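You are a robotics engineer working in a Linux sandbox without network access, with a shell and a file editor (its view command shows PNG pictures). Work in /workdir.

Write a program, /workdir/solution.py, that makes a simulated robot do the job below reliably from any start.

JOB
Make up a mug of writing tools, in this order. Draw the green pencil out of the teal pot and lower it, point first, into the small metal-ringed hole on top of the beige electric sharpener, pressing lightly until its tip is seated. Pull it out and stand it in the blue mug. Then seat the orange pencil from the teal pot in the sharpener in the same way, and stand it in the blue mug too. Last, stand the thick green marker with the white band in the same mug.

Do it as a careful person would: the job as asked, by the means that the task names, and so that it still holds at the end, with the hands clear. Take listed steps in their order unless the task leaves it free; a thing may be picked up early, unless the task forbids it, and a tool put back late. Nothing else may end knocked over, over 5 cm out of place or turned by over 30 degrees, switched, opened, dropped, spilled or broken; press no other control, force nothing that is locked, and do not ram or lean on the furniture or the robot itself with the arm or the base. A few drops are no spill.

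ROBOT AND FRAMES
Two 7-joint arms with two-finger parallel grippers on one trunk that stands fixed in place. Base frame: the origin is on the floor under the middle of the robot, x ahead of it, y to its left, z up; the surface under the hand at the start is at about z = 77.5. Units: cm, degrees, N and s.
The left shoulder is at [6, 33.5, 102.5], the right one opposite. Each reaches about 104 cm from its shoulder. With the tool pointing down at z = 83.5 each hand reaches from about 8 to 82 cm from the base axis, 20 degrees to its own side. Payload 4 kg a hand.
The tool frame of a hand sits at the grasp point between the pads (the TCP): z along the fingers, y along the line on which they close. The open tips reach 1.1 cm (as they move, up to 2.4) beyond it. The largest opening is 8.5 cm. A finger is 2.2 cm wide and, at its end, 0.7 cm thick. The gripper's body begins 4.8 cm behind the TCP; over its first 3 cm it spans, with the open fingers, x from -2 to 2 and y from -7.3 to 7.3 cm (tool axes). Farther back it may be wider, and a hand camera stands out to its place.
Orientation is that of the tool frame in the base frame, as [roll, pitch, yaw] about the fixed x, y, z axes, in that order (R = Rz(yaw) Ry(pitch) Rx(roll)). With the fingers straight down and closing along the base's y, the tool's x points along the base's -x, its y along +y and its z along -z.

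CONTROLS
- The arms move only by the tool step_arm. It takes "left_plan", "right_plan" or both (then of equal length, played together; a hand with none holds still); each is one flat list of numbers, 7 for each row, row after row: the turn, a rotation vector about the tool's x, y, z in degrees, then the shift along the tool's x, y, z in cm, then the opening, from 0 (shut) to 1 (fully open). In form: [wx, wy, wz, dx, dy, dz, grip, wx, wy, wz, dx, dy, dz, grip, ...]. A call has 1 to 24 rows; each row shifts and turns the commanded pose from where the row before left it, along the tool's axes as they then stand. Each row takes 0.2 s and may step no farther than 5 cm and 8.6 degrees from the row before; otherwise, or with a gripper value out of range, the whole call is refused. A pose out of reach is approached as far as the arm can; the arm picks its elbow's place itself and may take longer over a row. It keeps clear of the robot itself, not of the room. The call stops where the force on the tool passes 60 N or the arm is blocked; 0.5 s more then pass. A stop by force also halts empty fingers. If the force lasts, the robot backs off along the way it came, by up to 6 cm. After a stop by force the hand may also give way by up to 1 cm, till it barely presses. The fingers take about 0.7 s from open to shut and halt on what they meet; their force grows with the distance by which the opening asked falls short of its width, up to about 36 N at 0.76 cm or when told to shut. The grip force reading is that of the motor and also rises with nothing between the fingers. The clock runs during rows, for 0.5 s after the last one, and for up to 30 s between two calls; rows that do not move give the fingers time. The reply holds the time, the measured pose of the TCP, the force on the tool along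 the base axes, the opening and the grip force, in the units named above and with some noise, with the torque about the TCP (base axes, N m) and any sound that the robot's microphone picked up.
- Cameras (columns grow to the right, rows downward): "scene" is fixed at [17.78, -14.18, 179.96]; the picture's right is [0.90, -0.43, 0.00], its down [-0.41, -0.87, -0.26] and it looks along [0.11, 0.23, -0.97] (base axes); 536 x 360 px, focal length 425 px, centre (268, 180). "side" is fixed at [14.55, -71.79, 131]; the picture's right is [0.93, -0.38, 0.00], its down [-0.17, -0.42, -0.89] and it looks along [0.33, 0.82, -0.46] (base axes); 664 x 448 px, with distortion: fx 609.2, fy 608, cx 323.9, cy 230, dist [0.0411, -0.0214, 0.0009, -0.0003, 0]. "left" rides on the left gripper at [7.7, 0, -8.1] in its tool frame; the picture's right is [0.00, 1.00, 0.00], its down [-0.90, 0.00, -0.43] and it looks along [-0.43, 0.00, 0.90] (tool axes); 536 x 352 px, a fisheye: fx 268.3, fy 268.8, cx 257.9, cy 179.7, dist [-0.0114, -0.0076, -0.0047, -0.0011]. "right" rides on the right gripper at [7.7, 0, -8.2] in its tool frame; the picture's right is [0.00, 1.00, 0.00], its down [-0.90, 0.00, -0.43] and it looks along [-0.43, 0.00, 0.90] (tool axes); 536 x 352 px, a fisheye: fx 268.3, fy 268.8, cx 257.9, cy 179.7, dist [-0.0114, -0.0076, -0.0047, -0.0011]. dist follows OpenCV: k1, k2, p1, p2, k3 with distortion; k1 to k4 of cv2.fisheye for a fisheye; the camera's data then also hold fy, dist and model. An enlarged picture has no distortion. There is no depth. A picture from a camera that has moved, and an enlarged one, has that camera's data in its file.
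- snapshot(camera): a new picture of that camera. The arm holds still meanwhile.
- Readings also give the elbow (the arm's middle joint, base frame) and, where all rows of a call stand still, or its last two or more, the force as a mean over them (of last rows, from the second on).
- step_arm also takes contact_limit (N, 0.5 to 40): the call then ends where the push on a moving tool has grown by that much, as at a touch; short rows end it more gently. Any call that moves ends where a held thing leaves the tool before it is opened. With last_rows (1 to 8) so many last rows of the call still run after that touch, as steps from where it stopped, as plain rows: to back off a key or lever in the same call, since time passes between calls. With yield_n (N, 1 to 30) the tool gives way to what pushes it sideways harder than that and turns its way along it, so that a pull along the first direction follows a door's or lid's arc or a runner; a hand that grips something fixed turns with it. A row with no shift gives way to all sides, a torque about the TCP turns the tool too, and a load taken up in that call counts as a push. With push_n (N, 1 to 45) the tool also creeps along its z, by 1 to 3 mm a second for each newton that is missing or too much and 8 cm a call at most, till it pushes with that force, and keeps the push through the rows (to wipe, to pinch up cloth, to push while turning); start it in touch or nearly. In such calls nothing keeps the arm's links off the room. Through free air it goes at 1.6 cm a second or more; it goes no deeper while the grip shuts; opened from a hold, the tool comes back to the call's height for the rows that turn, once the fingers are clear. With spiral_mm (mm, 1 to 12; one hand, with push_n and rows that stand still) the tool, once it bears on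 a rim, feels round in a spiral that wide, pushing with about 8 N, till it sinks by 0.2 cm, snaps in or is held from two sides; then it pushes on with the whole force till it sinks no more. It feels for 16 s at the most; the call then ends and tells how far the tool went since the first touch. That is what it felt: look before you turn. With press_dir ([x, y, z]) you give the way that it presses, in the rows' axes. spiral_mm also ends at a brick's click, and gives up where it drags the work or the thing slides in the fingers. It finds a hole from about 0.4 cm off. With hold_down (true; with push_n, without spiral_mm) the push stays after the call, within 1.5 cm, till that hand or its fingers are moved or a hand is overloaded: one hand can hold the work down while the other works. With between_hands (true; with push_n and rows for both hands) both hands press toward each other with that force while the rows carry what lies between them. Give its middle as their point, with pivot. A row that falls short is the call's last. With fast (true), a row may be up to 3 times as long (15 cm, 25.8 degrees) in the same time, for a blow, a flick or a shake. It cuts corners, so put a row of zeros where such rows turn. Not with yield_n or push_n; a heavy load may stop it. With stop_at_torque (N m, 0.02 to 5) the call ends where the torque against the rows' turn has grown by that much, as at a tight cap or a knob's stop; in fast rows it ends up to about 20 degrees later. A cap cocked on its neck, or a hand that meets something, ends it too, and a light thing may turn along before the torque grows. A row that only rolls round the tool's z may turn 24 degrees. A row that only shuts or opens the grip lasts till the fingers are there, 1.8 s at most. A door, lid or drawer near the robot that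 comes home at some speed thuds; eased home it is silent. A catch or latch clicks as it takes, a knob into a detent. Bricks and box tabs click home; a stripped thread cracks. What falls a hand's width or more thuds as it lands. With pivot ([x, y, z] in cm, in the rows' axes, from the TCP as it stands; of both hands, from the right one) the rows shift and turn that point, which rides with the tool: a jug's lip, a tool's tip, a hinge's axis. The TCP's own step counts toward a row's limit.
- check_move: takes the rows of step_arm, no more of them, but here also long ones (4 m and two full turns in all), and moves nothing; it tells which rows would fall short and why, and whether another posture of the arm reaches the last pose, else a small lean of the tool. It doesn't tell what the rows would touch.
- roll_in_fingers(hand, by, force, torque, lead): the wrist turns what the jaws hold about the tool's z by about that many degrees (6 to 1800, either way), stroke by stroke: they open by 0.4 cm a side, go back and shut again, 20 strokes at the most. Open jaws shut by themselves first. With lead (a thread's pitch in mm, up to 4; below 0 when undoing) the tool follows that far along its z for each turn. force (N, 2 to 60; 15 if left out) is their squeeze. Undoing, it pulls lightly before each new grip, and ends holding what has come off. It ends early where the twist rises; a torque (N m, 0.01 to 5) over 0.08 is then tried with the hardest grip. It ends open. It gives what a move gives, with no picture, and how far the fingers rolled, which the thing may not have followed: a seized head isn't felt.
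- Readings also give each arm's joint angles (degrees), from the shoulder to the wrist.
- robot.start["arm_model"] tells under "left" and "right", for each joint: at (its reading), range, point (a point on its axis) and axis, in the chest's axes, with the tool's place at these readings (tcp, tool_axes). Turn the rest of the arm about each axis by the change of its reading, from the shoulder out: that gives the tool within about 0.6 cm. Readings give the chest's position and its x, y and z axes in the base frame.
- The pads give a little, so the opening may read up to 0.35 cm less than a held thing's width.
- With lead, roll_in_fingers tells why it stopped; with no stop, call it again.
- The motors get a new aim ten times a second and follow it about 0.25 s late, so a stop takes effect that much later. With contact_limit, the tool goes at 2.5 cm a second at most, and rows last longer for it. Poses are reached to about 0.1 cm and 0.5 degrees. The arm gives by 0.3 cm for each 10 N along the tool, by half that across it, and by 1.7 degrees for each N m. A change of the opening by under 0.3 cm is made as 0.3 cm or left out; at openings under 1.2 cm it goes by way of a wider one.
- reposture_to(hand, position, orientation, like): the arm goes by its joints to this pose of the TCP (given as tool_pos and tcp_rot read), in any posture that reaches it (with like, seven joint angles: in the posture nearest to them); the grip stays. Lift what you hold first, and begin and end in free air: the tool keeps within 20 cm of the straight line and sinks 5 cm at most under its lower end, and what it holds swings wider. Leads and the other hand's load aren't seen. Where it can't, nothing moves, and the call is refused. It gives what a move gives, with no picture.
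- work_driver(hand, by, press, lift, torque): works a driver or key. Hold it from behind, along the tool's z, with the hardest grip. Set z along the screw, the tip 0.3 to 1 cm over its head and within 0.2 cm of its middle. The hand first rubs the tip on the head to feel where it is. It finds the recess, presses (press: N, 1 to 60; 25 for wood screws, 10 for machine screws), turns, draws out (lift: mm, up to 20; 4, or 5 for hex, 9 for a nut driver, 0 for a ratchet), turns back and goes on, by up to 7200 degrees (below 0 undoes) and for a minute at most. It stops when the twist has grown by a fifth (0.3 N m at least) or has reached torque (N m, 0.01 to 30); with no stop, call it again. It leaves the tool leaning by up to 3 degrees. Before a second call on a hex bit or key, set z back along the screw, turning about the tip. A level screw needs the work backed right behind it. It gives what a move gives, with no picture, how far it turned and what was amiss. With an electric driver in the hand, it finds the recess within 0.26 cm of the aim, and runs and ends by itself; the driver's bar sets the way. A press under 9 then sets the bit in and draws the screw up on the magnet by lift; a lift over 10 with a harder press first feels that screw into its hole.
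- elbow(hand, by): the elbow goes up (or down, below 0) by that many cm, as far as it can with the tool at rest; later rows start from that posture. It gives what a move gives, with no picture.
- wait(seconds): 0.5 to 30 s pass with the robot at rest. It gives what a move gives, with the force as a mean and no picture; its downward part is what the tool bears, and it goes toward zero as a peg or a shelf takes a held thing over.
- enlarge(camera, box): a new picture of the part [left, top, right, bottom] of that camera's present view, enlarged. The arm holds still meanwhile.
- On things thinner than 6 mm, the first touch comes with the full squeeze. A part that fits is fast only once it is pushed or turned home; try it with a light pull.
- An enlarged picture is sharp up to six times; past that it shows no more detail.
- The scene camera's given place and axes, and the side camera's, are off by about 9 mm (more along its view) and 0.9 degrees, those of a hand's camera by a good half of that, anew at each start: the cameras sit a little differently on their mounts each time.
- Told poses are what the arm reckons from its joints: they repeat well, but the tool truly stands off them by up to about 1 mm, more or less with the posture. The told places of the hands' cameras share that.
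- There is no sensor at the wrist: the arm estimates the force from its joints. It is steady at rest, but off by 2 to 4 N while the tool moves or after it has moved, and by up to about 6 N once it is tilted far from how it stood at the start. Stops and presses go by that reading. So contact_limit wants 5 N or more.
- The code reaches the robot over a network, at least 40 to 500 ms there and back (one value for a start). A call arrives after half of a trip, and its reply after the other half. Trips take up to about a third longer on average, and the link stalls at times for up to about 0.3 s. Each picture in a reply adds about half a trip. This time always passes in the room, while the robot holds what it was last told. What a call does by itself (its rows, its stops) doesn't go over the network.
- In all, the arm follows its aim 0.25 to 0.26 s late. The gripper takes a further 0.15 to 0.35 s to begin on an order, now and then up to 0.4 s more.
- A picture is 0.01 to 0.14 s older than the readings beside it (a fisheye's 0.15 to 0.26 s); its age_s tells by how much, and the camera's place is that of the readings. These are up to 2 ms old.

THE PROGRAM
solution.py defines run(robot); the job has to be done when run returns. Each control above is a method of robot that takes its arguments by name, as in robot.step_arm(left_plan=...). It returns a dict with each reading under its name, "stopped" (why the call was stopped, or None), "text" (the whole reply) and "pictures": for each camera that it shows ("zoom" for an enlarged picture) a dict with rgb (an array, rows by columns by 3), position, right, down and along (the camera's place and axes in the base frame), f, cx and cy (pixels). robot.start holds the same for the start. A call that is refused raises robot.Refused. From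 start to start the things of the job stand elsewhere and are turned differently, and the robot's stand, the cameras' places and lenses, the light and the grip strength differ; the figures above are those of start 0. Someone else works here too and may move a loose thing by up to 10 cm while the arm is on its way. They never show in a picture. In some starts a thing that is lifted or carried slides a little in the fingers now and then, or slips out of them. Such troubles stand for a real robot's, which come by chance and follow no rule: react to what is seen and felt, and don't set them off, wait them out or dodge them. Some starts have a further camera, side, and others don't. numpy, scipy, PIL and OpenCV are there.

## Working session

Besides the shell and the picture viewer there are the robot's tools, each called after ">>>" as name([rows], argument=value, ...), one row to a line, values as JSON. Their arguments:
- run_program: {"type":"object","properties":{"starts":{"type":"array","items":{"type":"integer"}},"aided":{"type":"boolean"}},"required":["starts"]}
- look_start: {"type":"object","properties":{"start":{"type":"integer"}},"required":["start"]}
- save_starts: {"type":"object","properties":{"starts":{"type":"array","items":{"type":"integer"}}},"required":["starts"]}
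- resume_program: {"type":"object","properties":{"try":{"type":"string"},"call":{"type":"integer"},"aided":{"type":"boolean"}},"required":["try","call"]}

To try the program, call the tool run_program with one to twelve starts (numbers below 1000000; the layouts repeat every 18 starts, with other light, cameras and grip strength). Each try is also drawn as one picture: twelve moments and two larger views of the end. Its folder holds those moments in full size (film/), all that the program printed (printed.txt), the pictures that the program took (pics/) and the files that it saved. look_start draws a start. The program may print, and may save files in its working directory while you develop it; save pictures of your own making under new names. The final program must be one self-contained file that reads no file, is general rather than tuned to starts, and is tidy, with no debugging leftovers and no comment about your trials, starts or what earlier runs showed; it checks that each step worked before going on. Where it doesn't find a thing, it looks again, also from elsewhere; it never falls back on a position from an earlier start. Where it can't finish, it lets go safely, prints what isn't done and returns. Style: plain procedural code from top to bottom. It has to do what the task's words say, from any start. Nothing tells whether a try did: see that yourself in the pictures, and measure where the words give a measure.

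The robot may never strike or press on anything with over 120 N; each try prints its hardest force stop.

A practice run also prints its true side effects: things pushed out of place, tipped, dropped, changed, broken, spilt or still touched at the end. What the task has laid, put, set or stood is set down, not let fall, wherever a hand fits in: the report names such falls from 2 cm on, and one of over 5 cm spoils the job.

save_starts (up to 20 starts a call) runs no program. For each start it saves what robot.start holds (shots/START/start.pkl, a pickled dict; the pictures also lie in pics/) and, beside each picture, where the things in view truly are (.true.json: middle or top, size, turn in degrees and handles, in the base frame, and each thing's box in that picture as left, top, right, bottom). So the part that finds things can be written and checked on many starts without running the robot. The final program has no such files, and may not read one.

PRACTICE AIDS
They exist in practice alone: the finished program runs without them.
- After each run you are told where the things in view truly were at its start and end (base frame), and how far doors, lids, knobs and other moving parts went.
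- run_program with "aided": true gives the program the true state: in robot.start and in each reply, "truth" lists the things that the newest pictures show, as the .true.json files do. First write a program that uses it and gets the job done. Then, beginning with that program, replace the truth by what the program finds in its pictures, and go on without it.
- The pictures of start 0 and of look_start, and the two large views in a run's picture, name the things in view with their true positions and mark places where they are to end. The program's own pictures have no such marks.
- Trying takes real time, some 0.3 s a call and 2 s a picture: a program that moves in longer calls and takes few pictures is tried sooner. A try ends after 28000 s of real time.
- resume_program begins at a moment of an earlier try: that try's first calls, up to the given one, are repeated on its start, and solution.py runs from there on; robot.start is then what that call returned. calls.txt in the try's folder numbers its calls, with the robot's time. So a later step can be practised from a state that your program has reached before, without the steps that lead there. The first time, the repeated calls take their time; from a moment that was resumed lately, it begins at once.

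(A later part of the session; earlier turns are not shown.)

View /workdir/runs/038_start53020/film.png

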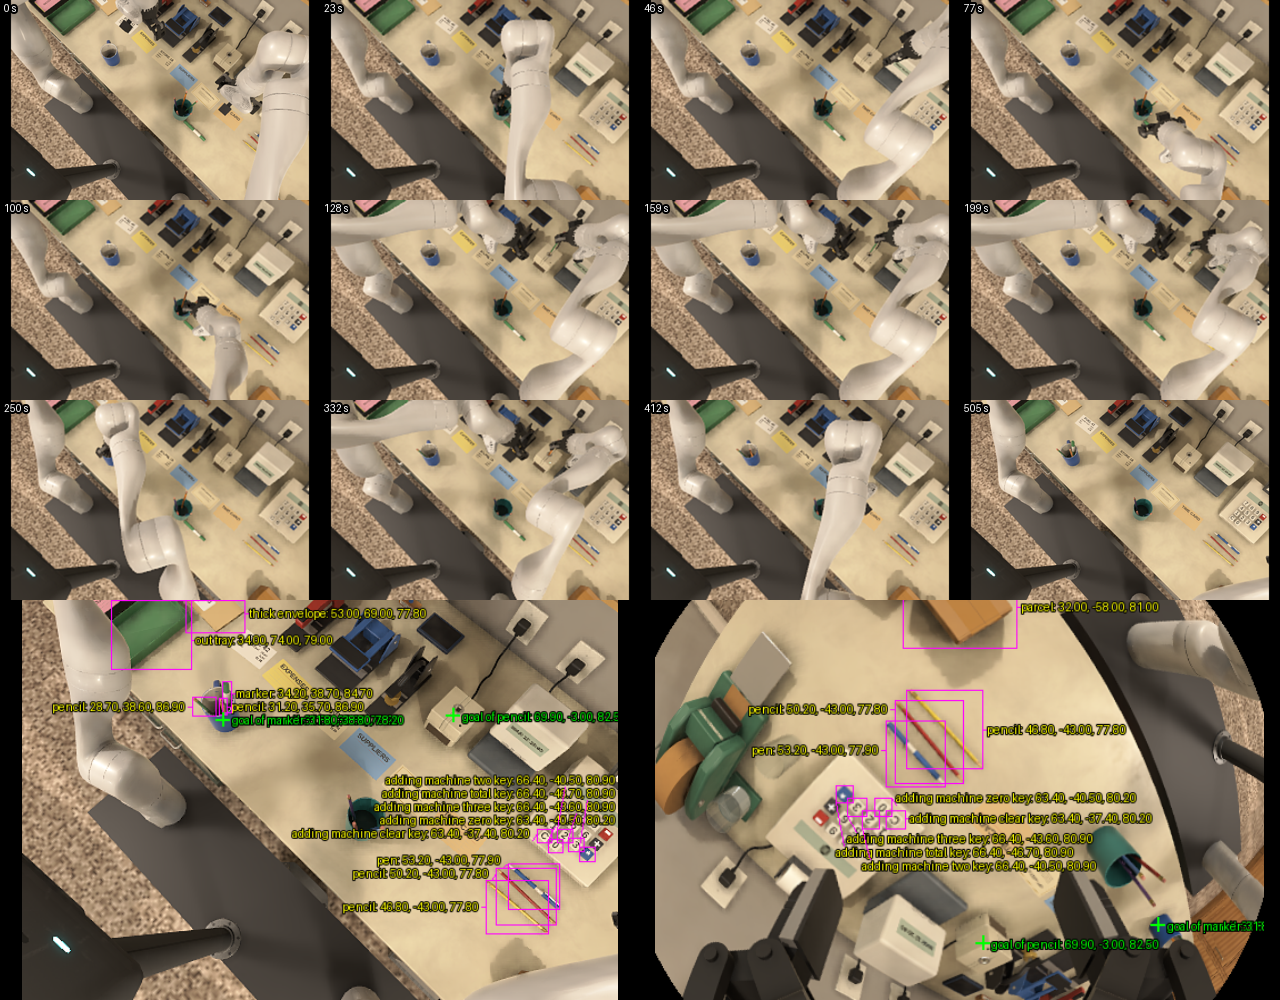

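```bash
cd /workdir && python3 - <<'EOF'
import glob
from PIL import Image, ImageDraw
d='runs/038_start53020'
calls={int(l.split()[0]):l.split()[1:] for l in open(d+'/calls.txt')}
fs=[f for f in sorted(glob.glob(d+'/pics/*_zoom.png')) if 118<=float(calls[int(f.split('/')[-1][:3])][0])<=225]
tiles=[]
for f in fs:
    im=Image.open(f).convert('RGB'); im.thumbnail((225,300))
    n=int(f.split('/')[-1][:3])
    t=Image.new('RGB',(225,300)); t.paste(im,(0,0)); ImageDraw.Draw(t).text((4,4),f"{n} {calls[n][0]}s",fill=(255,0,0)); tiles.append(t)
rows=(len(tiles)+7)//8
sheet=Image.new('RGB',(225*8,300*rows))
for i,t in enumerate(tiles): sheet.paste(t,(225*(i%8),300*(i//8)))
sheet.save('sheet038_53020.png')
print(' '.join(f"{n}:{c[0]}:{c[2][:4]}" for n,c in calls.items() if 115<=float(c[0])<=225))
EOF
sed -n 1165,1246p solution.py
```

```text
    ways = {hand: sum(within_arms_length(hand, [raised(hand, plan[0]), *plan]) for plan in plans) for hand in arms}
    return ways[watcher] > 3 * ways[worker]


def fetch(thing, rod):
    """Has the other hand lay a far rod out for the working hand; gives the place."""
    park(worker)
    swap_hands()
    try:
        take_lying(thing, rod)
        return lay_down()
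    finally:
        persist(clear_away)
        swap_hands()


# ---------------------------------------------------------------- the sharpener

def measure_at_ring():
    """Measures the held rod and the ring together, with both hands' cameras."""
    thing, guess = held["thing"], held_rod()
    points = [world["ring"], guess[0], guess[0] + 10.0 * guess[1]]
    views = [look(hand, points, 3.0) for hand in (worker, watcher)]
    check_grip()
    rings = [find_ring(view, world["ring"], 3.0) for view in views]
    if not all(rings):
        search_for_ring(world["ring"])
        raise Setback("the sharpener's ring was not in view")
    world["ring"] = rings[0][0]
    views[1] = dict(views[1], position=views[1]["position"] + rings[0][0] - rings[1][0])
    for slack in ((0.6, 0.6), (4.0, 1.5)):
        traces = [(view, trace_rod(thing, view, guess, (-2.5, 10.5), slack)) for view in views]
        if all(trace and apart(*trace) > 5.0 for _, trace in traces):
            line = line_from_traces(traces, guess)
            first_paint = along_line(line, views[1], traces[1][1][0])
            held["rod"] = in_tool((line[0] + (first_paint - thing["paint"][0][0]) * line[1], line[1]), tool_pose())
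            return
    raise Setback(f"the {thing['name']} could not be measured in the fingers")


def go_to_sharpener():
    """Holds the rod upright over the ring, with the other camera watching from the side; gives the azimuth."""
    ring = world["ring"]
    azimuths = [arm_azimuth(ring) + turn for turn in (35, 45, 25, 55)]
    plans = [[holding_pose(held["rod"], (ring + height * UP - back * heading(azimuth), UP), azimuth)
              for height, back in ((5.0, 2.5), (-SEAT_DEPTH, 0.0))] for azimuth in azimuths]
    azimuth = azimuths[travel(worker, plans)]
    travel(watcher, [[aiming_pose(watcher, ring + 5.0 * UP, azimuth - across, tilt, 33.0)]
                     for tilt, across in itertools.product((35.0, 25.0, 45.0), (88, 80, 96, 108))])
    measure_at_ring()
    return azimuth


def line_up(azimuth, aside):
    """Brings the tip to just over the hole, so far aside of the ring's middle."""
    move_to(holding_pose(held["rod"], (world["ring"] + 1.5 * UP, UP), azimuth), 1.0, contact_limit=6)
    for _ in range(3):
        measure_at_ring()
        goal = at_height(world["ring"] + aside, SHARPENER_TOP + 0.7)
        if apart(held_rod()[0][:2], goal[:2]) < 0.06 and held_rod()[0][2] < goal[2] + 0.3:
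            return
        if angle_between(held_rod()[1], UP) > 0.8:
            move_to(holding_pose(held["rod"], (goal, UP), azimuth), 0.3)
        for _ in range(4):
            miss = goal - held_rod()[0]
            if np.linalg.norm(miss[:2]) < 0.03 and abs(miss[2]) < 0.2:
                break
            move_to(shifted(tool_pose(), miss), 0.3)


def press_home():
    """Lowers the pencil into the hole and presses lightly; tells whether it met its seat."""
    if feel_along(-1.5 * UP, 0.1) or feel_along((SHARPENER_TOP - SEAT_DEPTH + 0.8 - held_rod()[0][2]) * UP, 0.3):
        return False
    unloaded = upward_force()
    for _ in range(12):
        follow(worker, straight_path(tool_pose(), shifted(tool_pose(), -0.2 * UP), 0.08))
        if upward_force() - unloaded > SEAT_FORCE:
            return upward_force(1.5) - unloaded > SEAT_FORCE / 2
    return False

Traceback (most recent call last):
  File "<stdin>", line 5, in <module>
KeyError: 391
```

View /workdir/sheet038_53020.png

```text
The path /workdir/sheet038_53020.png does not exist. Please provide a valid path.
```

```bash
cd /workdir && tail -3 runs/038_start53020/calls.txt; ls runs/038_start53020/pics/*_zoom.png | sed 's/.*\///; s/_zoom.png//' | tr '\n' ' '; echo; grep -n "enlarge" runs/038_start53020/calls.txt | cut -d: -f2 | cut -d' ' -f1,2 | tr ' \n' ': '
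```

```text
385 502.6 s step_arm
386 503.7 s step_arm
387 504.8 s step_arm
012 016 021 025 030 035 039 044 049 054 058 063 068 073 077 082 086 092 100 113 116 119 121 128 130 137 139 148 150 154 156 163 165 170 172 175 177 184 186 208 210 217 220 226 234 238 242 246 251 256 261 273 275 278 280 286 288 311 313 321 324 330 337 342 347 351 355 360 366 371 380 385 391 395 400 407 411 416 420 424 428 
9:16.5 13:20.3 17:24.0 21:27.5 25:31.3 29:34.9 33:38.4 37:45.2 41:48.5 45:53.5 49:57.2 53:61.1 57:65.3 61:69.6 65:73.1 69:78.3 73:81.9 78:86.5 84:95.5 94:119.0 96:120.5 99:124.5 101:126.0 107:131.8 109:133.3 115:138.5 117:140.0 125:149.1 127:150.6 130:153.0 132:154.5 138:160.3 140:161.8 144:167.8 146:169.3 149:171.8 151:173.3 157:179.1 159:180.6 178:211.6 180:213.1 186:225.8 189:231.5 194:241.2 201:250.6 205:253.5 209:256.9 213:262.5 217:266.2 222:270.8 227:276.8 237:296.6 239:298.1 242:302.1 244:303.6 250:309.6 252:311.1 273:343.1 275:344.6 282:357.8 285:364.8 290:374.2 297:384.3 302:388.7 306:392.1 310:397.6 314:401.2 319:405.8 324:411.8 329:416.5 337:434.1 342:442.8 348:453.8 351:460.9 356:470.6 363:480.7 367:483.6 371:487.1 375:490.6 379:493.5 383:496.7 
```

```bash
cd /workdir && python3 - <<'EOF'
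import glob
from PIL import Image, ImageDraw
d='runs/038_start53020'
calls=[l.split() for l in open(d+'/calls.txt')]
enl=[c for c in calls if c[3]=='enlarge']
fs=sorted(glob.glob(d+'/pics/*_zoom.png'))
print(len(enl),len(fs))
tiles=[]
for c,f in zip(enl,fs):
    if not 118<=float(c[1])<=215: continue
    im=Image.open(f).convert('RGB'); im.thumbnail((225,400))
    t=Image.new('RGB',(225,400)); t.paste(im,(0,0)); ImageDraw.Draw(t).text((4,4),f"{c[0]} {c[1]}s",fill=(255,0,0)); tiles.append(t)
rows=(len(tiles)+7)//8
sheet=Image.new('RGB',(225*8,400*rows))
for i,t in enumerate(tiles): sheet.paste(t,(225*(i%8),400*(i//8)))
sheet.save('sheet038_53020.png')
print(' '.join(f"{c[0]}:{c[1]}:{c[3][:4]}" for c in calls if 115<=float(c[1])<=215))
EOF
```

```text
81 81
92:117.6:step 93:118.8:wait 94:119.0:enla 95:120.3:wait 96:120.5:enla 97:123.2:step 98:124.3:wait 99:124.5:enla 100:125.8:wait 101:126.0:enla 102:127.7:step 103:128.6:step 104:129.5:step 105:130.4:step 106:131.6:wait 107:131.8:enla 108:133.1:wait 109:133.3:enla 110:134.4:step 111:135.3:step 112:136.2:step 113:137.1:step 114:138.3:wait 115:138.5:enla 116:139.8:wait 117:140.0:enla 118:141.1:step 119:142.0:step 120:142.9:step 121:143.8:step 122:146.4:step 123:147.7:step 124:148.9:wait 125:149.1:enla 126:150.4:wait 127:150.6:enla 128:151.6:step 129:152.8:wait 130:153.0:enla 131:154.3:wait 132:154.5:enla 133:156.2:step 134:157.1:step 135:158.0:step 136:158.9:step 137:160.1:wait 138:160.3:enla 139:161.6:wait 140:161.8:enla 141:165.2:step 142:166.4:step 143:167.6:wait 144:167.8:enla 145:169.1:wait 146:169.3:enla 147:170.4:step 148:171.6:wait 149:171.8:enla 150:173.1:wait 151:173.3:enla 152:175.0:step 153:175.9:step 154:176.8:step 155:177.7:step 156:178.9:wait 157:179.1:enla 158:180.4:wait 159:180.6:enla 160:184.7:step 161:187.8:step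 162:189.0:wait 163:190.3:step 164:191.5:wait 165:192.8:step 166:194.0:wait 167:195.3:step 168:196.5:wait 169:198.5:step 170:199.7:wait 171:201.1:step 172:202.2:wait 173:203.6:step 174:204.8:wait 175:206.9:wait 176:210.2:step 177:211.4:wait 178:211.6:enla 179:212.9:wait 180:213.1:enla 181:213.5:chec
```

View /workdir/sheet038_53020.png

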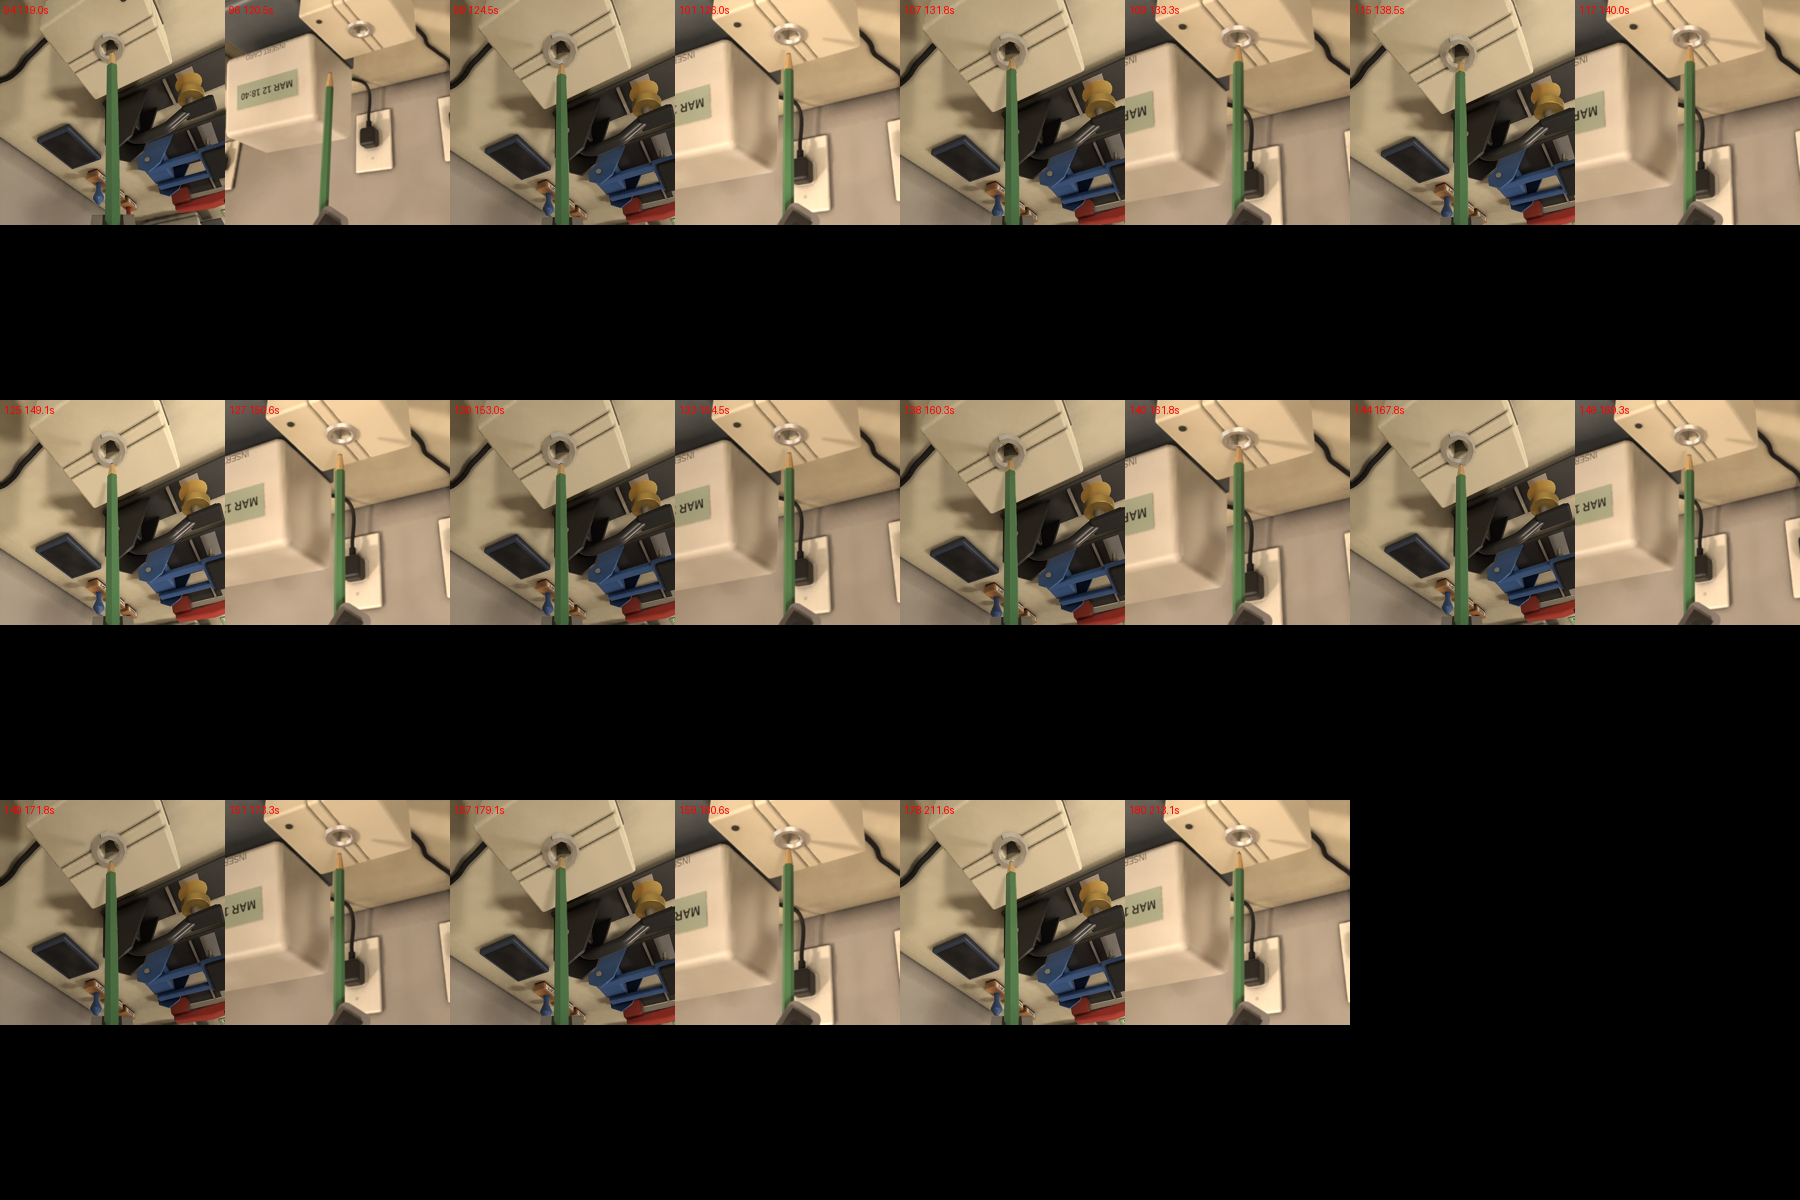

